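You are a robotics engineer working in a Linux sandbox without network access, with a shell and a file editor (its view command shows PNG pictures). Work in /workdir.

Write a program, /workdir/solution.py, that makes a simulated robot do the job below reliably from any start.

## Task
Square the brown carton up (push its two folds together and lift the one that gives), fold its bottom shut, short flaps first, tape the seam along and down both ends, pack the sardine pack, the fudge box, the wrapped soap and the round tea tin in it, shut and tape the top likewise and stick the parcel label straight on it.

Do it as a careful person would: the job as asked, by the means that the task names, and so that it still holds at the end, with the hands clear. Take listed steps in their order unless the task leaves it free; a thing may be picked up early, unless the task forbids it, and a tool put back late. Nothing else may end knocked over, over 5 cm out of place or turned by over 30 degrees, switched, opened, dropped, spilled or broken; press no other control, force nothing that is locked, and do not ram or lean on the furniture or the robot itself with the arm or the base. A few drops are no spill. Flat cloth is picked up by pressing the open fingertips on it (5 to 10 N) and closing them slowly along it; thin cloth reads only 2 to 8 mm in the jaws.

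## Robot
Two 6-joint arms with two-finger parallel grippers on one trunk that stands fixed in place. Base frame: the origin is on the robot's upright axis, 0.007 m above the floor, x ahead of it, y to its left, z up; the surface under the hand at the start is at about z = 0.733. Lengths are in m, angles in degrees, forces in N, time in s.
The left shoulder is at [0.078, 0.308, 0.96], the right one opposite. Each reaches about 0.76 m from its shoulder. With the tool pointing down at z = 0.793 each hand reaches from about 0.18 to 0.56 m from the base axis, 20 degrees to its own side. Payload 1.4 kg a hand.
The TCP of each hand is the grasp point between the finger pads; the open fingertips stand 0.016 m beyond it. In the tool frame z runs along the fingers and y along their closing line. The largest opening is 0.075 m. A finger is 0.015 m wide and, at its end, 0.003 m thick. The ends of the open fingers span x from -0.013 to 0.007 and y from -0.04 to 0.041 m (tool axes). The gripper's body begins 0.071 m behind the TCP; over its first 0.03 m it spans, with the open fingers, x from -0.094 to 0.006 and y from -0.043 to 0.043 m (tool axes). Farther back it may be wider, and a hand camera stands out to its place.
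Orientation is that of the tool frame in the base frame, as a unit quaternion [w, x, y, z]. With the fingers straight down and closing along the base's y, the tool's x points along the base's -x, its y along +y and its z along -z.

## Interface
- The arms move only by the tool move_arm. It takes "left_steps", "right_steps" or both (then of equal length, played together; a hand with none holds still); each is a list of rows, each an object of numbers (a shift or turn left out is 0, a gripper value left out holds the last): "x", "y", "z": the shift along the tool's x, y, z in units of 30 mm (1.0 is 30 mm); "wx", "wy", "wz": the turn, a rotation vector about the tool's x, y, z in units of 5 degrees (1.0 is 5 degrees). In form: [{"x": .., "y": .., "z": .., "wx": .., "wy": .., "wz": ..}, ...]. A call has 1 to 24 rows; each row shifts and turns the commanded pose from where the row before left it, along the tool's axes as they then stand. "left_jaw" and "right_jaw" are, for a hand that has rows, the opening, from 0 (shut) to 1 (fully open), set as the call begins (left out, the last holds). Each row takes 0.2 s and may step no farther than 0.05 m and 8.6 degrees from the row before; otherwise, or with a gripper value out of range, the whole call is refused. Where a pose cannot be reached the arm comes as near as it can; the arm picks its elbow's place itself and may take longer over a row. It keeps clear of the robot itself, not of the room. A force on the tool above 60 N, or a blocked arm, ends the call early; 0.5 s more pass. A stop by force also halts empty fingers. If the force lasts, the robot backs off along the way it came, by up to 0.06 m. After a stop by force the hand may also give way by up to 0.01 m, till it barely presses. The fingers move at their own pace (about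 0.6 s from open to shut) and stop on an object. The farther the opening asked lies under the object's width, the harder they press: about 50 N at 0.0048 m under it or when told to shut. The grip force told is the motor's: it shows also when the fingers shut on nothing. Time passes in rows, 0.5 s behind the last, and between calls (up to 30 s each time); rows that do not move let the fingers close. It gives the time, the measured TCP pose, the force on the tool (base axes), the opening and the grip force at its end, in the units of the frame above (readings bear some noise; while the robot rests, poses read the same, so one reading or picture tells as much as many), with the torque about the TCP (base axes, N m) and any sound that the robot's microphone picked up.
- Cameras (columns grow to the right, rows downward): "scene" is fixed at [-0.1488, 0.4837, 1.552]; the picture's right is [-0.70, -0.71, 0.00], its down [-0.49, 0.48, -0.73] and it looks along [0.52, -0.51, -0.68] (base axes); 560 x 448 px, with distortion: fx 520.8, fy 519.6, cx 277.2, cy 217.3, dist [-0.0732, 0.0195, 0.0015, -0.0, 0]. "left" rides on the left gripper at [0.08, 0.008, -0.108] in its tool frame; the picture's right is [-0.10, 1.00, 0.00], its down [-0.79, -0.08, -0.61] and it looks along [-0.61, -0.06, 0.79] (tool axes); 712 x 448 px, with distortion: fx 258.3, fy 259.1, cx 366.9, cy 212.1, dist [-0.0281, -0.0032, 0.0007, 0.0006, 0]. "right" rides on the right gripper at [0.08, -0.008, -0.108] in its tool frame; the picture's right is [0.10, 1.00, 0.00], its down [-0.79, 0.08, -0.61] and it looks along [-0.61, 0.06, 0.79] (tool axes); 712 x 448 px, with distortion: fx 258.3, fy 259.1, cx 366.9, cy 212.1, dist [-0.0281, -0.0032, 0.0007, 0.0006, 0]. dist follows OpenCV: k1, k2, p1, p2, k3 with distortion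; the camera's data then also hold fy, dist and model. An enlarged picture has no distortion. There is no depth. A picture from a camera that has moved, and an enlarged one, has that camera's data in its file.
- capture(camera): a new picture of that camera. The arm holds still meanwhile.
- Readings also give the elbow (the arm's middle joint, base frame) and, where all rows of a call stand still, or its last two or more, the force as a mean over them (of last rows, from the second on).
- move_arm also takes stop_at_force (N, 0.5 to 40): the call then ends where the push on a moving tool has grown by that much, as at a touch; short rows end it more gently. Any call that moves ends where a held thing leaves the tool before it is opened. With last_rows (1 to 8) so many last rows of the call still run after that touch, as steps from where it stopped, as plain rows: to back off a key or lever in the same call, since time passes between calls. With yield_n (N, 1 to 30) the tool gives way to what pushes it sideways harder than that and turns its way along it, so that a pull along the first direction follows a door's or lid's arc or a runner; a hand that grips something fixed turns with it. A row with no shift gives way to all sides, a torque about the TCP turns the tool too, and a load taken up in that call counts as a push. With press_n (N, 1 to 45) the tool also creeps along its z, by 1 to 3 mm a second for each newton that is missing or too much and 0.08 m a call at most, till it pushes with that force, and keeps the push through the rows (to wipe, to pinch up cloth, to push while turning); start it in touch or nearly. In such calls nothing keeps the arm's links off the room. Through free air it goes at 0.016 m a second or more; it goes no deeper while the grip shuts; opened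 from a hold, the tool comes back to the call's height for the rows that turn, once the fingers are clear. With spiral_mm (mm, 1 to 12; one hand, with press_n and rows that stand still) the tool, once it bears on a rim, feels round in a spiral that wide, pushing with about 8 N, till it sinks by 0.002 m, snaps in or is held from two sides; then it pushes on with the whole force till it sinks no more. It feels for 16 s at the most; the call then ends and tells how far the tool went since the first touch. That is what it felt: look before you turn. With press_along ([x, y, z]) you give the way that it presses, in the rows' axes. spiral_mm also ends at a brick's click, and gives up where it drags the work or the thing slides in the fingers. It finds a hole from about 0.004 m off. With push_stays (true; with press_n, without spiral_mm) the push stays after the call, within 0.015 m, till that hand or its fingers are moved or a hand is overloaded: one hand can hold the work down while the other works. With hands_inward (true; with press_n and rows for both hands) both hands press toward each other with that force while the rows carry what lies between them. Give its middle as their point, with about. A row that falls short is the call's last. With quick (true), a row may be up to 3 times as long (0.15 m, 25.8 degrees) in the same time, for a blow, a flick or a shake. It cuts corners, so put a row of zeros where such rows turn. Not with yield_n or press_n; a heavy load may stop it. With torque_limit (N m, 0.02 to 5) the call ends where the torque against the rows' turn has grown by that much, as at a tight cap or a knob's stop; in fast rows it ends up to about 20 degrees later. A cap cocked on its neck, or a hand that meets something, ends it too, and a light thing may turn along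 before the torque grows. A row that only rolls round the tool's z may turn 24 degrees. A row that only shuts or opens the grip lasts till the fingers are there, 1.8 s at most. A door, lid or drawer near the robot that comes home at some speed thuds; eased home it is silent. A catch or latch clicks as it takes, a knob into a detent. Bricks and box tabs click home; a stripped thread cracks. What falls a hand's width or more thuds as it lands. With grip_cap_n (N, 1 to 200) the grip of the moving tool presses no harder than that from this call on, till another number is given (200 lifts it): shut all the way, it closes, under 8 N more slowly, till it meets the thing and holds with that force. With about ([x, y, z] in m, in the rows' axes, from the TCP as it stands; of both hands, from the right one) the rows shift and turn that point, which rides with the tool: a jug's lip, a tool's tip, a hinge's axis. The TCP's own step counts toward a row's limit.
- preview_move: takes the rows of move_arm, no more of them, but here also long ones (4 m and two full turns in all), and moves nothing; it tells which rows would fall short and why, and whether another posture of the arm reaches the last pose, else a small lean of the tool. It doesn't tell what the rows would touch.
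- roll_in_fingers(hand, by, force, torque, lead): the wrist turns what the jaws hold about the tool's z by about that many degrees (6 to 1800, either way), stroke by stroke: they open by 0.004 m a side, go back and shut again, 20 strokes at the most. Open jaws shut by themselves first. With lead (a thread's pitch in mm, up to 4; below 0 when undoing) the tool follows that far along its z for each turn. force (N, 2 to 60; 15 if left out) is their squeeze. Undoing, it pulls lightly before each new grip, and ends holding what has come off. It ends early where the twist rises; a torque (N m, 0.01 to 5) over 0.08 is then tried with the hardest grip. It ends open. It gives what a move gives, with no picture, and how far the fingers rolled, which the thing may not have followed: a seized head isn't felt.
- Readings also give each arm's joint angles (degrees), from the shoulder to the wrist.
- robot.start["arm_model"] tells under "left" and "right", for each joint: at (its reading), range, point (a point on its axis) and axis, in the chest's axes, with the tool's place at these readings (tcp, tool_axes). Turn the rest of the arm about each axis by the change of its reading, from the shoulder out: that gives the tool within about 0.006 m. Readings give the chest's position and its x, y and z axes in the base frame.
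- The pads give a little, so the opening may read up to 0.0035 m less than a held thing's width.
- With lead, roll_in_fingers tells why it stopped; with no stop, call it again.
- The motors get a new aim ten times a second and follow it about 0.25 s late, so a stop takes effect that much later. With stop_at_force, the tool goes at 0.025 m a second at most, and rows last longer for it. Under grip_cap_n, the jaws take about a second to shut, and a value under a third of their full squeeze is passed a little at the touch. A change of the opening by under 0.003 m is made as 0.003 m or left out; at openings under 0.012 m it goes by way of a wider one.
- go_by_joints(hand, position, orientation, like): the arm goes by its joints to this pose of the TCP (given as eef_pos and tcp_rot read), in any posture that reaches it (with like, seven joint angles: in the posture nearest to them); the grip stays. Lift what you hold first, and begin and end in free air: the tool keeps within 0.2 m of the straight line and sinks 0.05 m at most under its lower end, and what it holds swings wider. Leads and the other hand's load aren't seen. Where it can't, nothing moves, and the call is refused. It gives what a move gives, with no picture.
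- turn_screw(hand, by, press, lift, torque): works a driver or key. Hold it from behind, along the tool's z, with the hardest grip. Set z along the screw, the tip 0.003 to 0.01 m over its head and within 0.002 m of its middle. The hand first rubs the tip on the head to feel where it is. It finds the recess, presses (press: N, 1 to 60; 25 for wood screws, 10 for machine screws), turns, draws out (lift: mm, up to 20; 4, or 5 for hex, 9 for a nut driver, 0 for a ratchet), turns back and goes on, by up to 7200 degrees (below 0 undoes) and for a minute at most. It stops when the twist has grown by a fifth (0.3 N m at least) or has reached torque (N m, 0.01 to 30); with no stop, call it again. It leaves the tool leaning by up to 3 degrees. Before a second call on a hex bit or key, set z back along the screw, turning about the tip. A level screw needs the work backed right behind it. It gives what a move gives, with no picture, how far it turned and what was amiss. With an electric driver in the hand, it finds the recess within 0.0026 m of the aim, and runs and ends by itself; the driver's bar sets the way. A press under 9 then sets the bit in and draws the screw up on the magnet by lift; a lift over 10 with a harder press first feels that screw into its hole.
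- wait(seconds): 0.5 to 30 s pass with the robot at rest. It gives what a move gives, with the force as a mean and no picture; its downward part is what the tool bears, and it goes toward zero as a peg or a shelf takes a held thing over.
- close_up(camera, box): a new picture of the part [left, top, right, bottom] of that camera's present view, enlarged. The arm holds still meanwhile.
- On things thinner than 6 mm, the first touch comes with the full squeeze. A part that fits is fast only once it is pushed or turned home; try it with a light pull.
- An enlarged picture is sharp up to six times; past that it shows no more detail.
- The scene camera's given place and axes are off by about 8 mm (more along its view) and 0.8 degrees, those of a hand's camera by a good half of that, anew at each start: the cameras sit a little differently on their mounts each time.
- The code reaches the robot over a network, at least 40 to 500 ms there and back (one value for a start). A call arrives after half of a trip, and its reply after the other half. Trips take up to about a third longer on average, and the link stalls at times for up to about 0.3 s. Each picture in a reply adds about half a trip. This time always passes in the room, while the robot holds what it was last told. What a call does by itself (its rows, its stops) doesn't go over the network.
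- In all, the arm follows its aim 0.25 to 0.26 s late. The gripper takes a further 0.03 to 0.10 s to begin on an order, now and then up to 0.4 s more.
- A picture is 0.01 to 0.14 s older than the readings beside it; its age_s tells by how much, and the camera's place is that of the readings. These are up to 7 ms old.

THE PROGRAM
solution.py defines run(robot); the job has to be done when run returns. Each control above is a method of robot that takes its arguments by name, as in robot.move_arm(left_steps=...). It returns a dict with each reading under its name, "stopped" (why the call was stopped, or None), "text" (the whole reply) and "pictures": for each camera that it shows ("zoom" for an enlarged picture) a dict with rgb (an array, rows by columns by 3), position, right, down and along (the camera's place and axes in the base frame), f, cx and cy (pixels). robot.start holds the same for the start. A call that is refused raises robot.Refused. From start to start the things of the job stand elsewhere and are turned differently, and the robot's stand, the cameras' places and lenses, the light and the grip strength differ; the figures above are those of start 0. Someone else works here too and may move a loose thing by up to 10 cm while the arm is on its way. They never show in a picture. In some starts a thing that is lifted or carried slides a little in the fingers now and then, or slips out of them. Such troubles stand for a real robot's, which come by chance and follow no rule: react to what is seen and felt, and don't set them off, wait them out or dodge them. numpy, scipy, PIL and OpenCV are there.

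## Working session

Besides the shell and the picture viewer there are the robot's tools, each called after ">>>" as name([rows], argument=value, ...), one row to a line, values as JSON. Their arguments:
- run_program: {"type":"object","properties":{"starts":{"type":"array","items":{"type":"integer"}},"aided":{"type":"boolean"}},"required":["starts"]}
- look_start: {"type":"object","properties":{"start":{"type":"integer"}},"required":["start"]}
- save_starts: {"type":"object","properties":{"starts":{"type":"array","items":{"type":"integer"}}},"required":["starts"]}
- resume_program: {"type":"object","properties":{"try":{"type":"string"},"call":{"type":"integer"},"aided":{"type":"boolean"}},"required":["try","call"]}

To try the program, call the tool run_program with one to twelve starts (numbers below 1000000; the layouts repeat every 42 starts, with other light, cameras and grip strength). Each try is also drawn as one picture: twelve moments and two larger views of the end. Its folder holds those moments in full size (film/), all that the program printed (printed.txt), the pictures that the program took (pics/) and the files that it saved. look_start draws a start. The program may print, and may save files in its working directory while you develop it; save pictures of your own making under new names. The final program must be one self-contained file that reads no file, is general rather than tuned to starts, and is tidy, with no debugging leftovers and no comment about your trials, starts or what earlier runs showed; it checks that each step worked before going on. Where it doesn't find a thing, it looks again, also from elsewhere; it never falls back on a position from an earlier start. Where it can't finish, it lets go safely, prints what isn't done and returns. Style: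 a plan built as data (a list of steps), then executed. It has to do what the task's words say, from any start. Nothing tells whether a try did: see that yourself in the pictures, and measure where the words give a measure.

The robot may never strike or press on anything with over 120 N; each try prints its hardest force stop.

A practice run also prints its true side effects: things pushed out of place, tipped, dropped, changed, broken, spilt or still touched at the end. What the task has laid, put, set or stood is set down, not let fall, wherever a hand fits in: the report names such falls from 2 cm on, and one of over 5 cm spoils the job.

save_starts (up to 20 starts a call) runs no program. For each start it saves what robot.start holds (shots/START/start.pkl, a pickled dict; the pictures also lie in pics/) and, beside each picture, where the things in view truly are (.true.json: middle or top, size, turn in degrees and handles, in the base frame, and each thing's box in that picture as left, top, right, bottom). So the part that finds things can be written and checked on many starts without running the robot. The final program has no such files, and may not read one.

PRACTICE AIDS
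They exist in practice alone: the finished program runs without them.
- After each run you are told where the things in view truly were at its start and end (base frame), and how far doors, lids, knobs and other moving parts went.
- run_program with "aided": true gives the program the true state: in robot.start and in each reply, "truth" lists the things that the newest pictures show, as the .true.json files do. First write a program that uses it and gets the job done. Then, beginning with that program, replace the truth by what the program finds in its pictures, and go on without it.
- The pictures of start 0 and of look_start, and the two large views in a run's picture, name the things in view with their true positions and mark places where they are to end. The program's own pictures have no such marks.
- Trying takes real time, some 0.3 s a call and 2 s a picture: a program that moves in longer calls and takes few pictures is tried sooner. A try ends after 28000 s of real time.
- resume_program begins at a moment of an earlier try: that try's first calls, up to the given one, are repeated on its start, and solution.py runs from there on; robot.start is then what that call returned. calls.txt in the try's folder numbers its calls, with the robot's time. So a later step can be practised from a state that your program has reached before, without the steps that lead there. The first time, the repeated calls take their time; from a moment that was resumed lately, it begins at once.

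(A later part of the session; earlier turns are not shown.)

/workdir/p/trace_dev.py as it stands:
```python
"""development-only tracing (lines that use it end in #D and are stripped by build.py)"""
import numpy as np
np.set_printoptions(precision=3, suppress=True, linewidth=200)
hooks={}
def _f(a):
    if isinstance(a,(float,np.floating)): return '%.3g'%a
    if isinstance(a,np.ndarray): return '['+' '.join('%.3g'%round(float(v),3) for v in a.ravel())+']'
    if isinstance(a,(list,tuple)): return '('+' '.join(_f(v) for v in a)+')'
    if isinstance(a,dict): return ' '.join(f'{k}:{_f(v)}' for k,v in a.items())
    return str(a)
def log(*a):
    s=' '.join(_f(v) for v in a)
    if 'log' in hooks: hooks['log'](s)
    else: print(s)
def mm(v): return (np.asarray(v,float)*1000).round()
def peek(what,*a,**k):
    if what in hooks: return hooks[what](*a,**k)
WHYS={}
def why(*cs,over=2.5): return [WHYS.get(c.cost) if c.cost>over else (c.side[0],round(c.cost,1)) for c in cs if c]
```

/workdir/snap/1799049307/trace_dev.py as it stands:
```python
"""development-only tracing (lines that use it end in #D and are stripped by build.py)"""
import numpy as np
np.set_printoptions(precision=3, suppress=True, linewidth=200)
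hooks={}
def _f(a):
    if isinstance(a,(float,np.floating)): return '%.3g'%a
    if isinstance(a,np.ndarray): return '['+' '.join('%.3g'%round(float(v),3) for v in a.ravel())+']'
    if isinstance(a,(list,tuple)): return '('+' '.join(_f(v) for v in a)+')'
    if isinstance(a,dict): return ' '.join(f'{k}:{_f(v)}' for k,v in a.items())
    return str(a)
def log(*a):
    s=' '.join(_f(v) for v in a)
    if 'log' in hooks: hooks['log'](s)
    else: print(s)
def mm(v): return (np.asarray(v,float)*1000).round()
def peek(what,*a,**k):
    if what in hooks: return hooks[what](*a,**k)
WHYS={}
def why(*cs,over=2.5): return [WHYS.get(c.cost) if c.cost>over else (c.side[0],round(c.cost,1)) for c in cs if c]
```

```bash
cd /workdir && cat p/arms.py p/survey.py
```

```text
from geometry import *

# ---------------------------------------------------------------- the robot's build

SIDES = ("left", "right")
SIGN = {"left": 1.0, "right": -1.0}
OTHER = {"left": "right", "right": "left"}

# Joint vectors are in radians: base yaw, three pitches, wrist yaw, roll; all right-handed,
# and zero with the upper arm upright and the rest pointing ahead.
UPPER, FORE, FORE_UP, WRIST, HAND, HAND_SIDE = 0.264, 0.245, 0.06, 0.074, 0.1663, 0.044
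LINKS = pose([[0, 0, 0], [0.02, 0, 0], [0, 0, UPPER], [FORE, 0, FORE_UP], [WRIST, 0, 0], [0, 0, 0]])
JOINT_AXES = (2, 1, 1, 1, 2, 0)
TOOL = pose([HAND, 0, -HAND_SIDE], np.column_stack([-Z, Y, X]))
SHOULDER = {side: np.array([0.06, 0.3 * SIGN[side], 0.96]) for side in SIDES}
LOW = {"left": np.radians([-173, -88, -88, -88, -88, -118]), "right": np.radians([-148, -88, -88, -88, -88, -118])}
HIGH = {"left": np.radians([148, 118, 85, 88, 88, 118]), "right": np.radians([173, 118, 85, 88, 88, 118])}
STIFFNESS = np.array([80.0, 80, 80, 10, 10, 10])
FRICTION = np.radians([0.4, 1.0, 1.0, 1.2, 1.2, 1.2])
MOUNT = {side: pose([0.08, 0.008 * s, -0.108], axes([-0.61, -0.06 * s, 0.79], [-0.1 * s, 1, 0])) for side, s in SIGN.items()}
TRUE_AT = np.radians([0, 10, 16, 64, 0, 0])
TIP = np.array([-0.003, 0.0, 0.016])
ARM_BALLS = {1: np.array([(0, 0, 0.13, 0.042), (0, 0, 0.2, 0.042)]),
             2: np.array([(0, 0, 0, 0.055), (0.06, 0, 0.06, 0.045), (0.12, 0, 0.06, 0.038), (0.18, 0, 0.06, 0.038)]),
             3: np.array([(0, 0, 0, 0.045), (0.03, 0, 0.05, 0.035), (0.074, 0, 0.06, 0.037)])}
TRUNK = [Solid(pose([0, 0, 0.82]), (0.165, 0.42, 0.036)), Solid(pose([-0.05, 0, 1.2]), (0.05, 0.1, 0.4))]


def hand_parts(opening):
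    """Balls (x, y, z, radius) in the tool frame that cover the two fingers, the body, the motor and the camera."""
    finger = []
    for s in (0.0, 0.2, 0.45, 0.7, 0.95):
        r = 0.0015 + 0.011 * s
        finger += [(x, opening / 2 + r, 0.0145 - 0.078 * s, r) for x in np.linspace(0.005 - r, r - 0.010 - 0.078 * s, 2 + (s > 0.5))]
    return [np.array(finger), np.array(finger) * [1, -1, 1, 1],
            grid((-0.008, -0.044, -0.080), (-0.029, 0.029), [-0.085], [0.016]),
            grid([-0.044], [0], (-0.12, -0.15, -0.175), [0.032]),
            np.vstack([grid((0.005, 0.023, 0.041, 0.059), [0], [-0.122], [0.008]), (0.088, 0, -0.118, 0.018)])]


def carry(T, balls):
    """Centres of balls that ride on one pose or many."""
    return balls[:, :3] @ np.swapaxes(T[..., :3, :3], -1, -2) + T[..., None, :3, 3]


class Arm:
    """An arm's geometry. Its trim holds the offsets of its joints, and nudges of its camera and of its stand.

    The stand is placed so that the offsets leave the TCP where it is read in the posture TRUE_AT.
    Joint vectors, poses and trims may be single or come in arrays."""

    def __init__(self, side, trim=np.zeros(18)):
        self.side, self.offsets, self.mount = side, trim[..., :6], MOUNT[side] @ nudge(trim[..., 6:12])
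        self.stand = pose(SHOULDER[side])
        read, bare = (self.forward(q)[..., :3, 3] for q in (TRUE_AT, TRUE_AT + self.offsets))
        self.stand = pose(read) @ nudge(trim[..., 12:]) @ pose(-bare) @ self.stand

    def frames(self, q):
        """Frames of the six links and of the tool."""
        q = np.asarray(q)
        T, frames, cos, sin = self.stand, [], np.cos(q), np.sin(q)
        for n, k in enumerate(JOINT_AXES):
            M = LINKS[n] + np.zeros(q.shape[:-1] + (1, 1))
            i, j = (k + 1) % 3, (k + 2) % 3
            M[..., i, i], M[..., j, j], M[..., j, i], M[..., i, j] = cos[..., n], cos[..., n], sin[..., n], -sin[..., n]
            T = T @ M
            frames.append(T)
        return frames + [T @ TOOL]

    def forward(self, q):
        return self.frames(q)[-1]

    def jacobian(self, q, point):
        """How a point of the tool shifts with each joint."""
        frames = self.frames(q)
        w = np.stack([F[..., :3, k] for F, k in zip(frames, JOINT_AXES)], -1)
        return np.cross(w, apply(frames[-1], point)[..., None] - np.stack([F[..., :3, 3] for F in frames[:6]], -1), axis=-2)

    def inverse(self, T):
        """Joints for tool poses, and their least margin to a limit in degrees (below 0: out of reach)."""
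        T = inv(self.stand) @ T
        x, y, z = (np.moveaxis(T[..., :3, k], -1, 0) for k in range(3))
        w = np.moveaxis(apply(T, [-HAND_SIDE, 0, -HAND]), -1, 0)
        q1 = np.arctan2(w[1], w[0])
        c, s = np.cos(q1), np.sin(q1)
        pitch = np.arctan2(-z[2], c * z[0] + s * z[1])
        q5 = np.arcsin(np.clip(c * z[1] - s * z[0], -1, 1))
        r = np.hypot(w[0], w[1]) - 0.02 - WRIST * np.cos(pitch)
        h = w[2] + WRIST * np.sin(pitch)
        fore, d = math.hypot(FORE, FORE_UP), np.hypot(r, h)
        bend = np.arccos(np.clip((d * d - UPPER ** 2 - fore ** 2) / (2 * UPPER * fore), -1, 1))
        q2 = np.arctan2(r, h) - np.arctan2(fore * np.sin(bend), UPPER + fore * np.cos(bend))
        q3 = bend - math.pi / 2 + math.atan2(FORE_UP, FORE)
        q4 = wrap(pitch - q2 - q3, 2 * math.pi)
        up = np.array([c * np.sin(pitch), s * np.sin(pitch), np.cos(pitch)])
        q = np.stack([q1, q2, q3, q4, q5, np.arctan2((up * y).sum(0), -(up * x).sum(0))], -1)
        low, high = self.limits()
        return q, np.minimum(np.degrees(np.minimum(q - low, high - q).min(-1)), 500 * (UPPER + fore - d))

    def limits(self):
        return LOW[self.side] + np.maximum(self.offsets, 0), HIGH[self.side] + np.minimum(self.offsets, 0)

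    def balls(self, q, hand):
        """Centres and radii of the balls that cover the arm, after those of its hand."""
        frames = self.frames(q)
        groups = [(frames[6], hand)] + [(frames[k], balls) for k, balls in ARM_BALLS.items()]
        return np.concatenate([carry(*group) for group in groups], -2), np.concatenate([balls[:, 3] for _, balls in groups])

    def lumps(self, q, opening, own_camera):
        """Convex groups of balls that hide things from a camera."""
        frames = self.frames(q)
        parts = hand_parts(opening)
        parts[:3] = [part * [1, 1, 1, 0] + np.c_[0 * r, 0.3 * r * np.sign(part[:, 1]), 0 * r, 1.3 * r] for part in parts[:3] for r in [part[:, 3]]]
        groups = [(frames[6], part) for part in parts[:4 if own_camera else 5]]
        groups += [(frames[0], np.array([(0, 0, -0.1, 0.05), (0.01, 0, 0, 0.055)])), (frames[2], ARM_BALLS[2]),
                   (frames[1], np.array([(0, 0, 0, 0.045), (0, 0, UPPER, 0.045)])), (frames[3], ARM_BALLS[3])]
        return [(carry(*group), group[1][:, 3] + (0.003 if own_camera else 0.01)) for group in groups]


AS_READ = {side: Arm(side) for side in SIDES}


def off_trunk(side, Q, hand):
    """How far each ball of an arm is from the trunk, as the robot itself reckons it from these joint readings."""
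    centres, radii = AS_READ[side].balls(Q, hand)
    return np.min([distance(centres, solid) for solid in TRUNK], 0) - radii


def admissible(side, Q, opening):
    """The nearest joint vectors that the robot will take as a command."""
    for _ in range(2):
        room = off_trunk(side, Q[:, None] + 0.001 * np.eye(7, 6), np.vstack(hand_parts(opening))).min(-1)
        slope = (room[:, :6] - room[:, 6:]) / 0.001
        Q = Q + slope * np.clip(0.006 - room[:, 6:], 0, 0.02) / ((slope ** 2).sum(1, keepdims=True) + 0.001)
    least = np.maximum(LOW[side], np.radians([-180, -90, -74, -90, -86, -120]))
    return np.clip(Q, least + 0.02, HIGH[side] - [0.02, 0.02, 0.02, 0.02, 0.05, 0.02])
from planner import *

# ---------------------------------------------------------------- finding the things

BENCH = (0.12, 0.92, -0.95, 0.6)
SEEN = 0.3


class Surveyor(Planner):
    """Finds the things, and uses the flat carton to true up the arms and the cameras."""

    def __init__(self, robot):
        super().__init__(robot)
        self.home, self.free = {}, None

    def blockers(self, *but):
        return TRUNK[:1] + self.solids(*but)

    def look(self, cameras=CAMERAS, around=None):
        return [self.view(self.shoot(camera, around)) for camera in cameras]

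    def calibration_poses(self, side, middle, count):
        """Postures that see the flat carton and between them tell most about the arm's trim."""
        poses = viewpoints(side, middle, (0.3, 0.38, 0.46), (40, 52, 64, 78))
        Q, margin = self.arms[side].inverse(poses)
        Q = Q[(margin > 10) & (np.abs(Q[:, 4]) < 1.2) & (poses[:, 2, 3] > self.table + 0.16) & (poses[:, 0, 3] > 0.15)]
        Q = Q[self.cramp(side, Q, Stage(None, OPEN, self.solids(), other=self.joints(OTHER[side])), 0.05).max(-1) == 0]
        Q = Q[::len(Q) // 150 + 1]
        effects = np.array([trim_effect(Shot(side, None, {side: q}, None), self.trim) / np.repeat([0.002, 0.006], 3)[:, None] for q in Q])
        known, chosen = np.diag(TRIM_SPREAD ** -2), []
        for _ in range(count if len(Q) else 0):
            options = known + np.swapaxes(effects, 1, 2) @ effects
            n = np.argmax(np.linalg.slogdet(options)[1])
            known, effects[n] = options[n], 0
            chosen.append(Q[n])
        return chosen

    def solve_trim(self, shots):
        """Set the trim, the flat carton's pose and the table's height so that the shots agree. Gives the share that do."""
        carton, first_table = self.things["carton"], self.table
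        for spans in ((45, 20, 12, 6, 4), (12, 6, 4)):
            solids, measures = shape("carton", carton), []
            for shot in shots:
                view = self.view(shot)
                view.doubt = np.linalg.cholesky(view.doubt @ view.doubt.T + np.diag(np.repeat([0.008, 0.02], 3) ** 2))
                result = fit([view], lambda _: solids, [0], [1], self.blockers("carton"), spans=spans)
                peek("fit", "carton", [view], result.eyes, solids, result.match) if len(spans) == 3 else None  #D
                if result.match > 0.55 and result.count > 50:
                    firmness = result.grasp[0] + np.linalg.inv(view.doubt @ view.doubt.T)
                    measures.append((shot, inv(carton.pose) @ result.eyes[0], np.linalg.inv(firmness) + np.diag(np.repeat([0.001, 0.003], 3) ** 2)))
            if len(measures) < len(shots) / 2:
                return 0.0
            scales = [np.linalg.inv(np.linalg.cholesky(doubt)) for _, _, doubt in measures]

            def placed(v):
                return pose(carton.pose[:3, 3] + v[-4:-1], rot(Z, v[-1]) @ carton.pose[:3, :3])

            def misses(v):
                rows = np.array([S @ offset(trimmed_eye(shot, v), placed(v) @ eye) for S, (shot, eye, _) in zip(scales, measures)])
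                return np.r_[v[:-4] / TRIM_SPREAD, (rows / (1 + (rows ** 2).sum(1, keepdims=True) / 12) ** 0.35).ravel()]

            solution = least_squares(misses, np.r_[self.trim, np.zeros(4)], x_scale=np.r_[TRIM_SPREAD, 0.01, 0.01, 0.01, 1], ftol=1e-3)
            self.set_trim(solution.x[:-4], np.linalg.inv(solution.jac[:, :-4].T @ solution.jac[:, :-4]))
            self.table += solution.x[-2]
            self.things["carton"] = carton = carton._replace(pose=placed(solution.x))
        self.things["leaflet"] = Thing(pose((self.table - first_table) * Z) @ self.things["leaflet"].pose)
        log("trim", mm(self.trim), "table", mm(self.table), "chi", (solution.fun[len(TRIM_SPREAD):].reshape(-1, 6) ** 2).sum(1).round(), len(shots))  #D
        return ((solution.fun[len(TRIM_SPREAD):].reshape(-1, 6) ** 2).sum(1) < 12).sum() / len(shots)

    def overview(self, attempt):
        """Raise both hands, look over the bench, and give the three shots."""
        target = np.array([0.45, (-0.2, -0.35, -0.05)[attempt % 3], self.table])
        for side in SIDES:
            self.lookout(side, target, 0.55, 0.25 - 0.1 * (attempt % 2))
        shots = [self.shoot(camera) for camera in CAMERAS]
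        for shot in shots:
            self.greys[shot.camera].append(View(shot.picture, pose(), None).grey)
        return shots

    def calibrate(self, attempt):
        self.set_trim(0 * TRIM_SPREAD, np.diag(TRIM_SPREAD ** 2))
        self.things, self.aim = {}, {side: self.joints(side) for side in SIDES}
        shots = self.overview(attempt)
        views = [self.view(shot) for shot in shots]
        seen = search("carton", views, stances("carton", self.table), BENCH, self.blockers(), lift=0.008)
        peek("seen", self, "carton", views, seen)  #D
        level, B = stances("carton", self.table)[0], seen.thing.pose
        carton = level._replace(pose=pose(B[:3, 3], rot(Z, heading(B[:3, 0])) @ level.pose[:3, :3]))
        around = corners(shape("carton", carton))
        stand = search_leaflet(views, around[:, 2].min(), around.mean(0), self.blockers())
        peek("seen", self, "leaflet", views, stand)  #D
        if min(seen.score, stand.score) < SEEN:
            raise Failed("the flat carton or its leaflet is not in sight")
        self.table, self.things = around[:, 2].min(), {"carton": carton, "leaflet": stand.thing}
        shots.append(self.shoot("scene", around))
        for side in SIDES:
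            rest = self.arms[side].forward(self.aim[side])
            left = self.calibration_poses(side, around.mean(0), 8)
            while left:
                q = left.pop(int(np.argmin(np.linalg.norm(left - self.aim[side], axis=1))))
                self.go(side, self.arms[side].forward(q))
                shots.append(self.shoot(side))
                self.greys[side].append(View(shots[-1].picture, pose(), None).grey)
            self.go(side, rest)
        shots += [self.shoot("scene", around), self.shoot("left")]
        if self.solve_trim(shots) < 0.75:
            raise Failed("the pictures of the flat carton disagree")
        self.aim = {side: self.aim[side] + self.arms[side].offsets for side in SIDES}
        self.survey([self.view(shot) for shot in shots])

    def survey(self, views):
        """Find all the things, and take the part of the table that they span as the room to work in."""
        self.things["leaflet"] = refit("leaflet", views, self.things["leaflet"], self.blockers("leaflet")).thing
        for name in ("feeder", "tape gun", *GOODS):
            seen = search(name, views[:3] + views[4::3], stances(name, self.table), BENCH, self.blockers(name))
            seen = refit(name, views, seen.thing, self.blockers(name), spans=(12, 6, 4))
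            peek("seen", self, name, views, seen)  #D
            self.things[name] = seen.thing if seen.score > SEEN else self.hunt(name)
        self.home = dict(self.things)
        feet = corners([solid for solid in self.solids() if solid.colour])
        self.free = cv2.convexHull(feet[feet[:, 2] < self.table + 0.02, :2].astype(np.float32))[:, 0].astype(float)

    def hunt(self, name):
        """Look for a thing all over the bench, from one place after another."""
        for y in (0.1, -0.6, -0.25, 0.35):
            side = SIDES[y < 0]
            self.lookout(side, np.array([0.42, y, self.table]), 0.4, -1)
            views = self.look((side, "scene"))
            seen = search(name, views, stances(name, self.table), BENCH, self.blockers(name))
            peek("seen", self, name, views, seen)  #D
            if seen.score > SEEN:
                return seen.thing
        raise Failed(f"the {name} is nowhere in sight")
```

```bash
cd /workdir && cat p/sight.py; cat p/harness.py
```

```text
from arms import *

# ---------------------------------------------------------------- seeing

# Hue, its tolerance, and the least and the greatest saturation, in log colour ratios against the picture's grey.
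COLOURS = {"card": (54, 27, 0.17, 0.68), "tape": (52, 22, 0.55, 1.5), "yellow": (81, 13, 0.65, 3.0),
           "orange": (61, 15, 0.55, 2.0), "blue": (-136, 22, 0.3, 2.0), "purple": (-57, 20, 0.18, 2.0),
           "pink": (-13, 24, 0.2, 0.9), "green": (138, 20, 0.25, 2.0)}


def prism(sides):
    """Face normals, the ends of the edges and the faces beside them, for a prism round the unit cylinder."""
    ring = rot(Z, np.arange(sides) * 360 / sides)
    tips = ring @ [1, math.tan(math.pi / sides), 0]
    edges = [((tips[i] - Z, tips[i] + Z), (i, (i + 1) % sides)) for i in range(sides)]
    edges += [((tips[i - 1] + s * Z, tips[i] + s * Z), (i, sides + (s < 0))) for i in range(sides) for s in (1, -1)]
    return np.vstack([ring @ X, Z, -Z]), np.array([e[0] for e in edges]), np.array([e[1] for e in edges])


PRISMS = {sides: prism(sides) for sides in (4, 24)}


def cast(eye, rays, solids):
    """For each ray: how many of its lengths off it meets a solid, and that face's normal."""
    depth, normal = np.full(len(rays), 1e3), np.zeros((len(rays), 3))
    for solid in solids:
        faces = PRISMS[solid.sides][0] / solid.half @ solid.pose[:3, :3].T
        slope = rays @ faces.T + 1e-9
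        t = (1 - faces @ (eye - solid.pose[:3, 3])) / slope
        entry = np.where(slope < 0, t, -1)
        first = entry.max(1)
        hit = (first > 0) & (first < np.where(slope > 0, t, 1e3).min(1)) & (first < depth)
        depth[hit], normal[hit] = first[hit], unit(faces)[entry[hit].argmax(1)]
    return depth, normal


class View:
    """A picture without distortion, its camera's pose, and the nudges by which that pose may be off."""

    def __init__(self, picture, eye, doubt, lumps=(), grey=None):
        self.eye, self.doubt, self.shares = eye, doubt, {}
        self.focal = np.array([picture["f"], picture.get("fy", picture["f"])])
        self.middle = np.array([picture["cx"], picture["cy"]])
        self.rgb = np.ascontiguousarray(picture["rgb"])
        self.clear = np.pad(np.ones(np.array(self.rgb.shape[:2]) - 6, np.float32), 3)
        if picture.get("dist") is not None:
            lens = np.vstack([np.c_[np.diag(self.focal), self.middle], Z])
            self.rgb, self.clear = (cv2.undistort(a, lens, np.array(picture["dist"], float)) for a in (self.rgb, self.clear))
        logs = np.log(cv2.GaussianBlur(self.rgb.astype(np.float32), (0, 0), 0.8) + 6)
        self.tones = logs @ np.float32([[1, 0, 1 / 3], [-1, 1, 1 / 3], [0, -1, 1 / 3]])
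        self.grey = self.find_grey() if grey is None else grey
        self.tones -= np.float32([*self.grey, np.median(self.tones[::4, ::4, 2])])
        self.slopes = [cv2.Sobel(self.tones, -1, *way, scale=1 / 8) for way in ((1, 0), (0, 1))]
        ring = (rot(Z, np.arange(0, 360, 30)) @ X)
        for centres, radii in lumps:
            ahead = apply(inv(eye), centres)[:, 2] > radii + 0.005
            if ahead.any():
                across = axes(centres[ahead] - eye[:3, 3], eye[:3, 0] + 0.01 * eye[:3, 1])
                rim = centres[ahead, None] + radii[ahead, None, None] * (ring @ np.swapaxes(across, 1, 2))
                cv2.fillConvexPoly(self.clear, cv2.convexHull(self.project(rim.reshape(-1, 3)).astype(np.int32)), 0)

    def find_grey(self):
        tones = self.tones[::4, ::4].reshape(-1, 3)
        tints, grey = tones[tones[:, 2] > 3.2, :2], np.array([0.03, 0.08])
        for width in (0.12, 0.1, 0.08, 0.07, 0.06, 0.06):
            weight = np.exp(-((tints - grey) ** 2).sum(1) / (2 * width ** 2)) + 1e-12
            grey = weight @ tints / weight.sum()
        return grey

    def share(self, colour):
        """How well each pixel goes with a colour, from 0 to 1."""
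        if colour not in self.shares:
            a, b, light = cv2.split(self.tones)
            depth = np.hypot(a, b) + 1e-3
            if colour == "white":
                share = np.clip((light - 0.15) / 0.25, 0, 1) * np.exp(-(depth / 0.2) ** 4)
            elif colour == "dark":
                share = np.clip((-0.25 - light) / 0.3, 0, 1) * np.exp(-(depth / 0.4) ** 4)
            else:
                hue, width, least, most = COLOURS[colour]
                off = wrap(np.degrees(np.arctan2(b, a)) - hue) / width
                share = np.exp(-off ** 4 - 0.7 * (least / depth) ** 4 - 0.7 * (depth / most) ** 8)
            self.shares[colour] = share.astype(np.float32)
        return self.shares[colour]

    def project(self, points, eye=None):
        local = apply(inv(self.eye if eye is None else eye), points)
        return local[..., :2] / np.maximum(local[..., 2:], 0.01) * self.focal + self.middle

    def rays(self, pixels, eye=None):
        flat = (pixels - self.middle) / self.focal
        return np.c_[flat, np.ones(len(flat))] @ (self.eye if eye is None else eye)[:3, :3].T


def sample(image, pixels):
    """The image's values at a table of pixel places; 0 outside it."""
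    return cv2.remap(image, np.clip(pixels, -9, 9999).astype(np.float32), None, cv2.INTER_LINEAR)


def outline(view, eye, solids, blockers, spacing):
    """Points on the solids' edges in sight: place, solid, outward way in the picture, and whether the rest lies behind."""
    found = []
    for n, solid in enumerate(solids):
        normals, ends, beside = PRISMS[solid.sides]
        facing = (normals @ (apply(inv(solid.pose), eye[:3, 3]) / solid.half) > 1)[beside].sum(1)
        sharp = (facing == 2) & (min(solid.half) > 0.004) & ((solid.sides == 4) | (beside[:, 1] >= solid.sides))
        pick = np.flatnonzero((facing == 1) | sharp)
        a, b = np.swapaxes(apply(solid.pose, ends[pick] * solid.half), 0, 1)
        counts = np.maximum(np.linalg.norm(b - a, axis=1) / spacing + 0.3, solid.sides > 4).astype(int)
        if solid.colour and counts.any():
            edge = np.repeat(np.arange(len(pick)), counts)
            along = np.concatenate([(np.arange(c) + 0.5) / max(c, 1) for c in counts])[:, None]
            found.append(np.c_[a[edge] + along * (b - a)[edge], unit(b - a)[edge], np.full(len(edge), n), sharp[pick][edge]])
    found = np.concatenate(found + [np.zeros((0, 8))])
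    points, owner, inner = found[:, :3], found[:, 6].astype(int), found[:, 7] > 0
    pixels = view.project(points, eye)
    way = unit(view.project(points + 1e-3 * found[:, 3:6], eye) - pixels)[:, ::-1] * [1, -1]
    middles = np.array([s.pose[:3, 3] for s in solids])[owner]
    way *= np.sign((way * (pixels - view.project(0.99 * points + 0.01 * middles, eye))).sum(1))[:, None]
    rays = points - eye[:3, 3]
    seen = (apply(inv(eye), points)[:, 2] > 0.05) & (cast(eye[:3, 3], unit(rays), solids + blockers)[0] > np.linalg.norm(rays, axis=1) - 0.0015)
    if len(points):
        seen &= sample(view.clear, pixels[:, None] + np.array([[-4], [0], [4]]) * way[:, None]).min(1) > 0.9
    points, owner, inner, pixels, way = (a[seen] for a in (points, owner, inner, pixels, way))
    step = way * np.maximum(1.5, view.focal[0] * 0.003 / np.linalg.norm(points - eye[:3, 3], axis=1))[:, None]
    beyond = view.rays(pixels + step, eye)
    depth, normal = cast(eye[:3, 3], beyond, [s for s in solids if s.colour])
    alike = (normal * cast(eye[:3, 3], view.rays(pixels - step, eye), solids)[1]).sum(1) > 0.93
    flush = alike & (np.abs(((eye[:3, 3] + depth[:, None] * beyond - points) * normal).sum(1)) < 0.002)
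    return points[~flush], owner[~flush], way[~flush], (inner | (depth < 10))[~flush]


def edges_near(view, pixels, way, inner, colours, span):
    """The four likeliest edges across each point: how many pixels off they lie, and how likely they are."""
    steps = np.arange(-span - 4, span + 5)
    line = pixels[:, None] + steps[:, None] * way[:, None]
    side = (way[:, ::-1] * [1, -1])[:, None]
    gx, gy = (sum(sample(g, line + k * side) for k in (-2.5, 0, 2.5)) / 3 for g in view.slopes)
    across = np.linalg.norm(gx * way[:, None, :1] + gy * way[:, None, 1:], axis=2)
    along = np.linalg.norm(gx * side[..., :1] + gy * side[..., 1:], axis=2)
    share = np.zeros_like(across)
    for colour in set(colours):
        share[colours == colour] = sample(view.share(colour), line[colours == colour])
    inside, outside = np.maximum(share[:, :-8], share[:, 2:-6]), np.minimum(share[:, 8:], share[:, 6:-2])
    before, at, after = across[:, 3:-5], across[:, 4:-4], across[:, 5:-3]
    crisp = np.maximum(at - 1.5 * along[:, 4:-4] - 0.004, 0)
    weight = crisp / (crisp + 0.012) * ((at > before) & (at >= after)) * sample(view.clear, line[:, 4:-4])
    weight *= np.where(inner[:, None], 0.7 * np.maximum(inside, outside) * (0.5 + 0.5 * np.minimum(inside, outside)),
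                       (0.1 + 0.9 * inside) * (1 - 0.6 * outside))
    place = steps[4:-4] + np.clip(0.5 * (after - before) / np.maximum(2 * at - before - after, 1e-6), -0.5, 0.5)
    best = np.argsort(-weight * (1 - 0.3 * np.abs(steps[4:-4]) / span), axis=1)[:, :4]
    return np.take_along_axis(place, best, 1), np.take_along_axis(weight, best, 1)


Fit = namedtuple("Fit", "values spread match count eyes grasp proof")


def fit(views, build, guess, spread, blockers=(), spacing=0.012, spans=(30, 12, 6, 4)):
    """Set the values of a model, build(values) -> solids, so that its edges lie on those in the views.

    Gives the values, their spread, the share of the edge points that were found, their number,
    the cameras' poses as corrected, for each camera how firmly its picture fixes that pose,
    and for each solid by how much its edges that were found outweigh those that were not."""
    guess, spread, size = np.array(guess, float), np.array(spread, float), len(guess)
    z, chance = np.zeros(size + 6 * len(views)), np.random.default_rng(0)
    own = [slice(size + 6 * k, size + 6 * k + 6) for k in range(len(views))]
    for span in spans:
        values = guess + spread * z[:size]
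        solids = build(values)
        shapes = np.array([[s.pose[:3] * [*s.half, 1] for s in model]
                           for model in [solids] + [build(values + 0.01 * step) for step in np.diag(spread)]])
        back = np.linalg.inv(shapes[0, :, :, :3])
        rows = []
        for view, part in zip(views, own):
            eye = view.eye @ nudge(view.doubt @ z[part])
            points, owner, way, inner = outline(view, eye, solids, list(blockers), spacing)
            if len(points):
                pixels, J = view.project(points, eye), np.zeros((len(points), len(z)))
                local = np.c_[np.einsum("nij,nj->ni", back[owner], points - shapes[0, owner, :, 3]), np.ones(len(points))]
                J[:, :size] = 100 * ((view.project(np.einsum("pnij,nj->pni", shapes[1:, owner], local), eye) - pixels) * way).sum(2).T
                J[:, part] = np.transpose([100 * ((view.project(points, eye @ nudge(0.01 * v)) - pixels) * way).sum(1) for v in view.doubt.T])
                colours = np.array([s.colour or "" for s in solids])[owner]
                grain = np.hypot(0.7, 0.001 * view.focal[0] / apply(inv(eye), points)[:, 2])
                rows.append((J, *edges_near(view, pixels, way, inner, colours, int(span * max(1, np.median(grain)))), grain, inner, owner))
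        if not rows:
            return Fit(guess, spread, 0.0, 0, [view.eye for view in views], [np.zeros((6, 6))] * len(views), np.zeros(len(solids)))
        J, place, weight, grain, inner, owner = (np.concatenate(column) for column in zip(*rows))
        J, place = J / grain[:, None], place / grain[:, None]
        tries = 1 if span < 10 else 16
        steps = chance.normal(size=(tries, len(z))) * np.minimum(1, 0.3 * span / (np.abs(J).max(0) + 1e-9))
        steps[:2] = 0
        widest = span * np.resize([0.4, 0.15], tries)[:, None]
        for level in np.linspace(1, 0, 4 + span // 3):
            width = 1.2 * np.maximum(widest / 1.2, 1) ** level
            miss = place - (steps @ J.T)[..., None]
            belief = weight * np.exp(-0.5 * (miss / width[..., None]) ** 2)
            total = belief.sum(2) + 1e-9
            trust = 0.25 * total / (total + 0.15) / width ** 2
            H = (J.T * trust[:, None]) @ J + np.eye(len(z))
            pull = (trust * (belief * miss).sum(2) / total) @ J - z - steps
            steps = steps + np.linalg.solve(H, pull[..., None])[..., 0]
        hit = (weight * np.exp(-0.5 * ((place - (steps @ J.T)[..., None]) / 2) ** 2)).max(2)
        best = np.argmax(hit.sum(1) - ((z + steps) ** 2).sum(1))
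        z = z + steps[best]
    grasp = [np.linalg.inv(v.doubt).T @ (H[best, p, p] - np.eye(6)) @ np.linalg.inv(v.doubt) for v, p in zip(views, own)]
    return Fit(guess + spread * z[:size], spread * np.sqrt(np.diag(np.linalg.inv(H[best]))[:size]),
               hit[best].sum() / (1 - 0.6 * inner).sum(), len(J), [v.eye @ nudge(v.doubt @ z[p]) for v, p in zip(views, own)], grasp,
               np.bincount(owner, hit[best] - 0.35 * (1 - 0.6 * inner), len(solids)))


def likely_places(views, solids, area, yaws, count):
    """The shifts and turns on the table that best cover the solids' colours; area is (x0, x1, y0, y1)."""
    cell, chance = 0.01, np.random.default_rng(0)
    solids = [solid for solid in solids if solid.colour]
    sizes = np.array([np.prod(np.sort(solid.half)[1:]) ** 0.5 for solid in solids])
    probes = []
    for solid in (solids[n] for n in chance.choice(len(solids), 60, p=sizes / sizes.sum())):
        probes.append((apply(solid.pose, chance.uniform(-0.85, 0.85, 3) * solid.half), solid.colour, 1.0))
        ray = probes[-1][0] + np.outer(np.arange(0, 0.6, 0.004), rot(Z, chance.uniform(0, 360)) @ X)
        probes.append((ray[np.argmax(np.min([distance(ray, s) for s in solids], 0) > 0.025)], solid.colour, -0.7))
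    rim = int(np.abs([p[:2] for p, _, _ in probes]).max() * 1.42 / cell) + 2
    xs, ys = (np.arange(low - rim * cell, high + rim * cell, cell) for low, high in (area[:2], area[2:]))
    layers, scores = {}, np.zeros((len(yaws), len(xs) - 2 * rim, len(ys) - 2 * rim), np.float32)
    for point, colour, weight in probes:
        key = colour, round(point[2] / 0.02) * 0.02
        if key not in layers:
            cells = np.stack(np.broadcast_arrays(xs[:, None], ys, key[1]), -1)
            seen = [(sample(v.clear, pixels), sample(v.share(colour), pixels)) for v in views for pixels in [v.project(cells)]]
            layers[key] = sum(clear * share for clear, share in seen) / (0.5 + sum(clear for clear, _ in seen))
        for score, (i, j) in zip(scores, np.round((rot(Z, yaws) @ point)[:, :2] / cell).astype(int) + rim):
            score += weight * layers[key][i:i + score.shape[0], j:j + score.shape[1]]
    places = []
    for _ in range(count):
        k, i, j = np.unravel_index(scores.argmax(), scores.shape)
        places.append(pose([xs[i + rim], ys[j + rim], 0], rot(Z, yaws[k])))
        scores[np.abs(wrap(yaws - yaws[k])) < 25, max(0, i - 4):i + 5, max(0, j - 4):j + 5] = -99
    return places


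def coverage(views, eyes, solids, blockers):
    """How well the solids' faces in sight show their colours, from 0 to 1."""
    total, count = 0.0, 1.0
    for solid in solids:
        points = apply(solid.pose, grid(*[(-0.6, 0, 0.6) if h > 0.004 else [0] for h in solid.half]) * solid.half)
        others = [s for s in solids if s is not solid] + list(blockers)
        for view, eye in zip(views, eyes) if solid.colour else ():
            pixels, rays = view.project(points, eye)[None], points - eye[:3, 3]
            seen = sample(view.clear, pixels)[0] * (cast(eye[:3, 3], rays, others)[0] >= cast(eye[:3, 3], rays, [solid])[0])
            total, count = total + seen @ sample(view.share(solid.colour), pixels)[0], count + seen.sum()
    return total / count
"""development harness: logging, truth comparison, overlays, checkpoints for resume"""
import os,glob,pickle,time,json,traceback
import trace_dev
from models import *
from PIL import Image
TRUE={'tape gun':'blue tape gun','tea tin':'round tea tin','feeder':'parcel label','label':'parcel label','leaflet':'carton leaflet'}
class H: n=0; stop=99; fails=0; most=99; index=0; T={}; job=None; t0=time.time(); c0=time.process_time(); k=0; pics=True; shots=[]
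def write(s):
    with open('log.txt','a') as f: print(H.n,s,file=f)
def note(r):
    for t in r.get('truth',[]): H.T[t['name'].replace('brown carton ','')]=dict(t,n=H.n)
def on_call(rig,name,r):
    H.n+=1; note(r)
    ex=[l[:150] for l in r['text'].split('\n') if l and not l.startswith(('time','stops so far','stopped in','left_','right_','chest','taken','heard')) and 'joints allow' not in l and 'times; it has' not in l]
    snd=[l[7:] for l in r['text'].split('\n') if l.startswith('heard')]
    if snd and 'rip' not in snd[0] and 'snap' not in snd[0]: log('  HEARD',snd)
    if (ex and name!='close_up') or r['stopped']: log('  call',name,r['stopped'],ex)
    for k,p in r.get('pictures',{}).items():
        with open(f'shot{H.n:03d}.pkl','wb') as f: pickle.dump(dict(pic=p,last={a:b for a,b in (r if 'left_eef_pos' in r else rig.reply).items() if a!='pictures'},T=H.T,trim=rig.trim),f)
def true_carton(T=None):
    T=T or H.T; ws=[(T[w+' wall']['n'],T[w+' wall']['now'] if w!='back' else 180-T[w+' wall']['now']) for w in ('left','right','back') if w+' wall' in T]
    if not ws: return None
    form=np.array([max(ws)[1]]+[T.get(f'{w} {e} flap',{'now':0})['now'] for w,e in HINGES[1:]]); A=[];B=[];n=[]
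    for k,s in carton_plates(Thing(pose(),form)).items():
        name='brown carton' if k=='front' else k+' wall' if isinstance(k,str) else f'{k[0]} {k[1]} flap'
        if name in T: A.append(s.pose[:3,3]);B.append(T[name]['centre']);n.append(T[name]['n'])
    m=np.array(n)>=sorted(n)[-3]; A=np.array(A)[m];B=np.array(B)[m]
    R=Rotation.align_vectors(B-B.mean(0),A-A.mean(0))[0].as_matrix()
    return Thing(pose(B.mean(0)-R@A.mean(0),R),form)
def true_thing(name):
    if name=='carton': return true_carton()
    t=H.T.get(TRUE.get(name,name))
    if t is None or name=='leaflet': return None
    T=pose(t['centre'],rot(Z,t['yaw']+90*(name in('feeder','label'))))
    return Thing(T@pose([.1405,-.0495,0]) if name=='tape gun' else T,[t['size'][0]/2/GOODS[name][1][0]] if name in GOODS else [])
def say_carton(c): B=c.pose; return (mm(B[:3,3]-[0,0,H.job.table]),'yaw',round(heading(B[:3,0])),'roll',round(math.degrees(math.atan2(B[2,1],B[2,2]))),'pitch',round(math.degrees(math.asin(B[2,0]))),'c',round(c.form[0]),'top',np.round(c.form[1:5]),'bot',np.round(c.form[5:]))
def truth(tag='',name='carton'):
    t=true_thing(name)
    if t is None: return log('   ',tag) if tag else None
    log('   ',tag,'TRUE',*(say_carton(t) if name=='carton' else (name,mm(t.pose[:3,3]-[0,0,H.job.table]),round(heading(t.pose[:3,0])),'tilt',H.T[TRUE.get(name,name)].get('tilt'))))
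def draw(view,eye,solids):
    img=view.rgb.copy(); img[view.clear<0.5]=img[view.clear<0.5]*[1,1,0.8]+[0,0,35]
    P,o,w,inner=outline(view,eye,solids,TRUNK[:1],0.008)
    for (u,v),i in zip(view.project(P,eye),inner): cv2.circle(img,(int(u*16),int(v*16)),12,(255,255,0) if i else (0,255,0),-1,cv2.LINE_AA,4)
    return img,len(P)
def on_fit(name,views,eyes,solids,score):
    if not H.pics: return
    I=[draw(v,e,solids) for v,e in zip(views,eyes)]
    if len(I)>3: I=sorted(I,key=lambda i:-i[1])[:3]
    h=max(i[0].shape[0] for i in I); img=np.hstack([np.pad(i[0],((0,h-i[0].shape[0]),(0,0),(0,0))) for i in I]); H.k+=1
    cv2.putText(img,f'{H.n} {name} {score:.2f}',(5,25),0,0.8,(255,255,255),2); Image.fromarray(img).save(f'o{H.n:03d}_{H.k:03d}_{name.replace(" ","")}.jpg',quality=90)
def on_seen(job,name,views,seen):
    on_fit(name,views,seen.fit.eyes,shape(name,seen.thing),seen.score); t=true_thing(name); s=seen.thing; e=()
    if t is not None:
        dy=wrap(heading(s.pose[:3,0])-heading(t.pose[:3,0]),180 if name in GOODS else 360)*(name!='tea tin')
        e=('ERR',mm(s.pose[:3,3]-t.pose[:3,3]),round(dy,1),np.round(np.array(s.form)-(t.form if name!='label' else 0),2 if name in GOODS else 0))
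    log('  seen',name,'%.2f/%.2f'%(seen.score,seen.fit.match),seen.fit.count,*(say_carton(s) if name=='carton' else (mm(s.pose[:3,3]-[0,0,job.table]),round(heading(s.pose[:3,0])))),*e)
def on_held(name,thing):
    t=H.T.get(TRUE.get(name,name))
    if t is None or H.n-t['n']>3: return ''
    if name!='tape gun': return 'ERR',mm(thing.pose[:3,3]-t['centre'])
    G=thing.pose; e=apply(G,[-.1405,.0495,0])-t['centre']; e2=apply(G,[-.234,.0326,0])-t.get('handles',[[0,0,0]])[0]
    return 'ERR',mm(e),'roller',mm(2.5*e-1.5*e2)
def key(r): return np.r_[r['time'],r['left_joint angles'],r['right_joint angles']]
def checkpoint(job,index,label=''):
    d={k:v for k,v in job.__dict__.items() if k!='robot'}; d['reply']={k:v for k,v in job.reply.items() if k!='pictures'}
    with open(f'ck{H.n:04d}.pkl','wb') as f: pickle.dump(key(job.reply),f); pickle.dump((d,index,H.n,H.T),f)
    log('STEP',index,label,'| sim',round(job.reply['time']),'wall',round(time.time()-H.t0),'cpu',round(time.process_time()-H.c0)); return index>=H.stop
def on_failed(job,n,label,failure):
    log('FAILED',label,failure,[f'{f.name}:{f.lineno}' for f in traceback.extract_tb(failure.__traceback__)[1:]]); H.fails+=1
    job.look(); truth('at failure'); return H.fails>=H.most
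def restore(job):
    H.job=job; trace_dev.hooks.update(log=write,call=on_call,fit=on_fit,seen=on_seen,truth=truth,held=on_held,checkpoint=checkpoint,failed=on_failed,start=lambda:H.index); r=job.robot.start; index=0; name=''
    if r['time']>0:
        fs=sorted(glob.glob('/workdir/runs/*_'+os.getcwd().split('_')[-1]+'/ck????.pkl'))[::-1]
        e=[np.abs(pickle.load(open(f,'rb'))-key(r)).sum() for f in fs]; name=fs[int(np.argmin(e))],min(e)
        with open(name[0],'rb') as f: pickle.load(f); d,index,H.n,H.T=pickle.load(f)
        job.__dict__.update(dict(dict(shut=set(),packed={}),**d))
    note(r); log('begin',time.strftime('%X'),name); H.index=index; return index
def begin(cls,robot):
    if robot.start['time']>0: job=cls.__new__(cls); job.robot=robot
    else: job=cls(robot)
    return job,restore(job)
```

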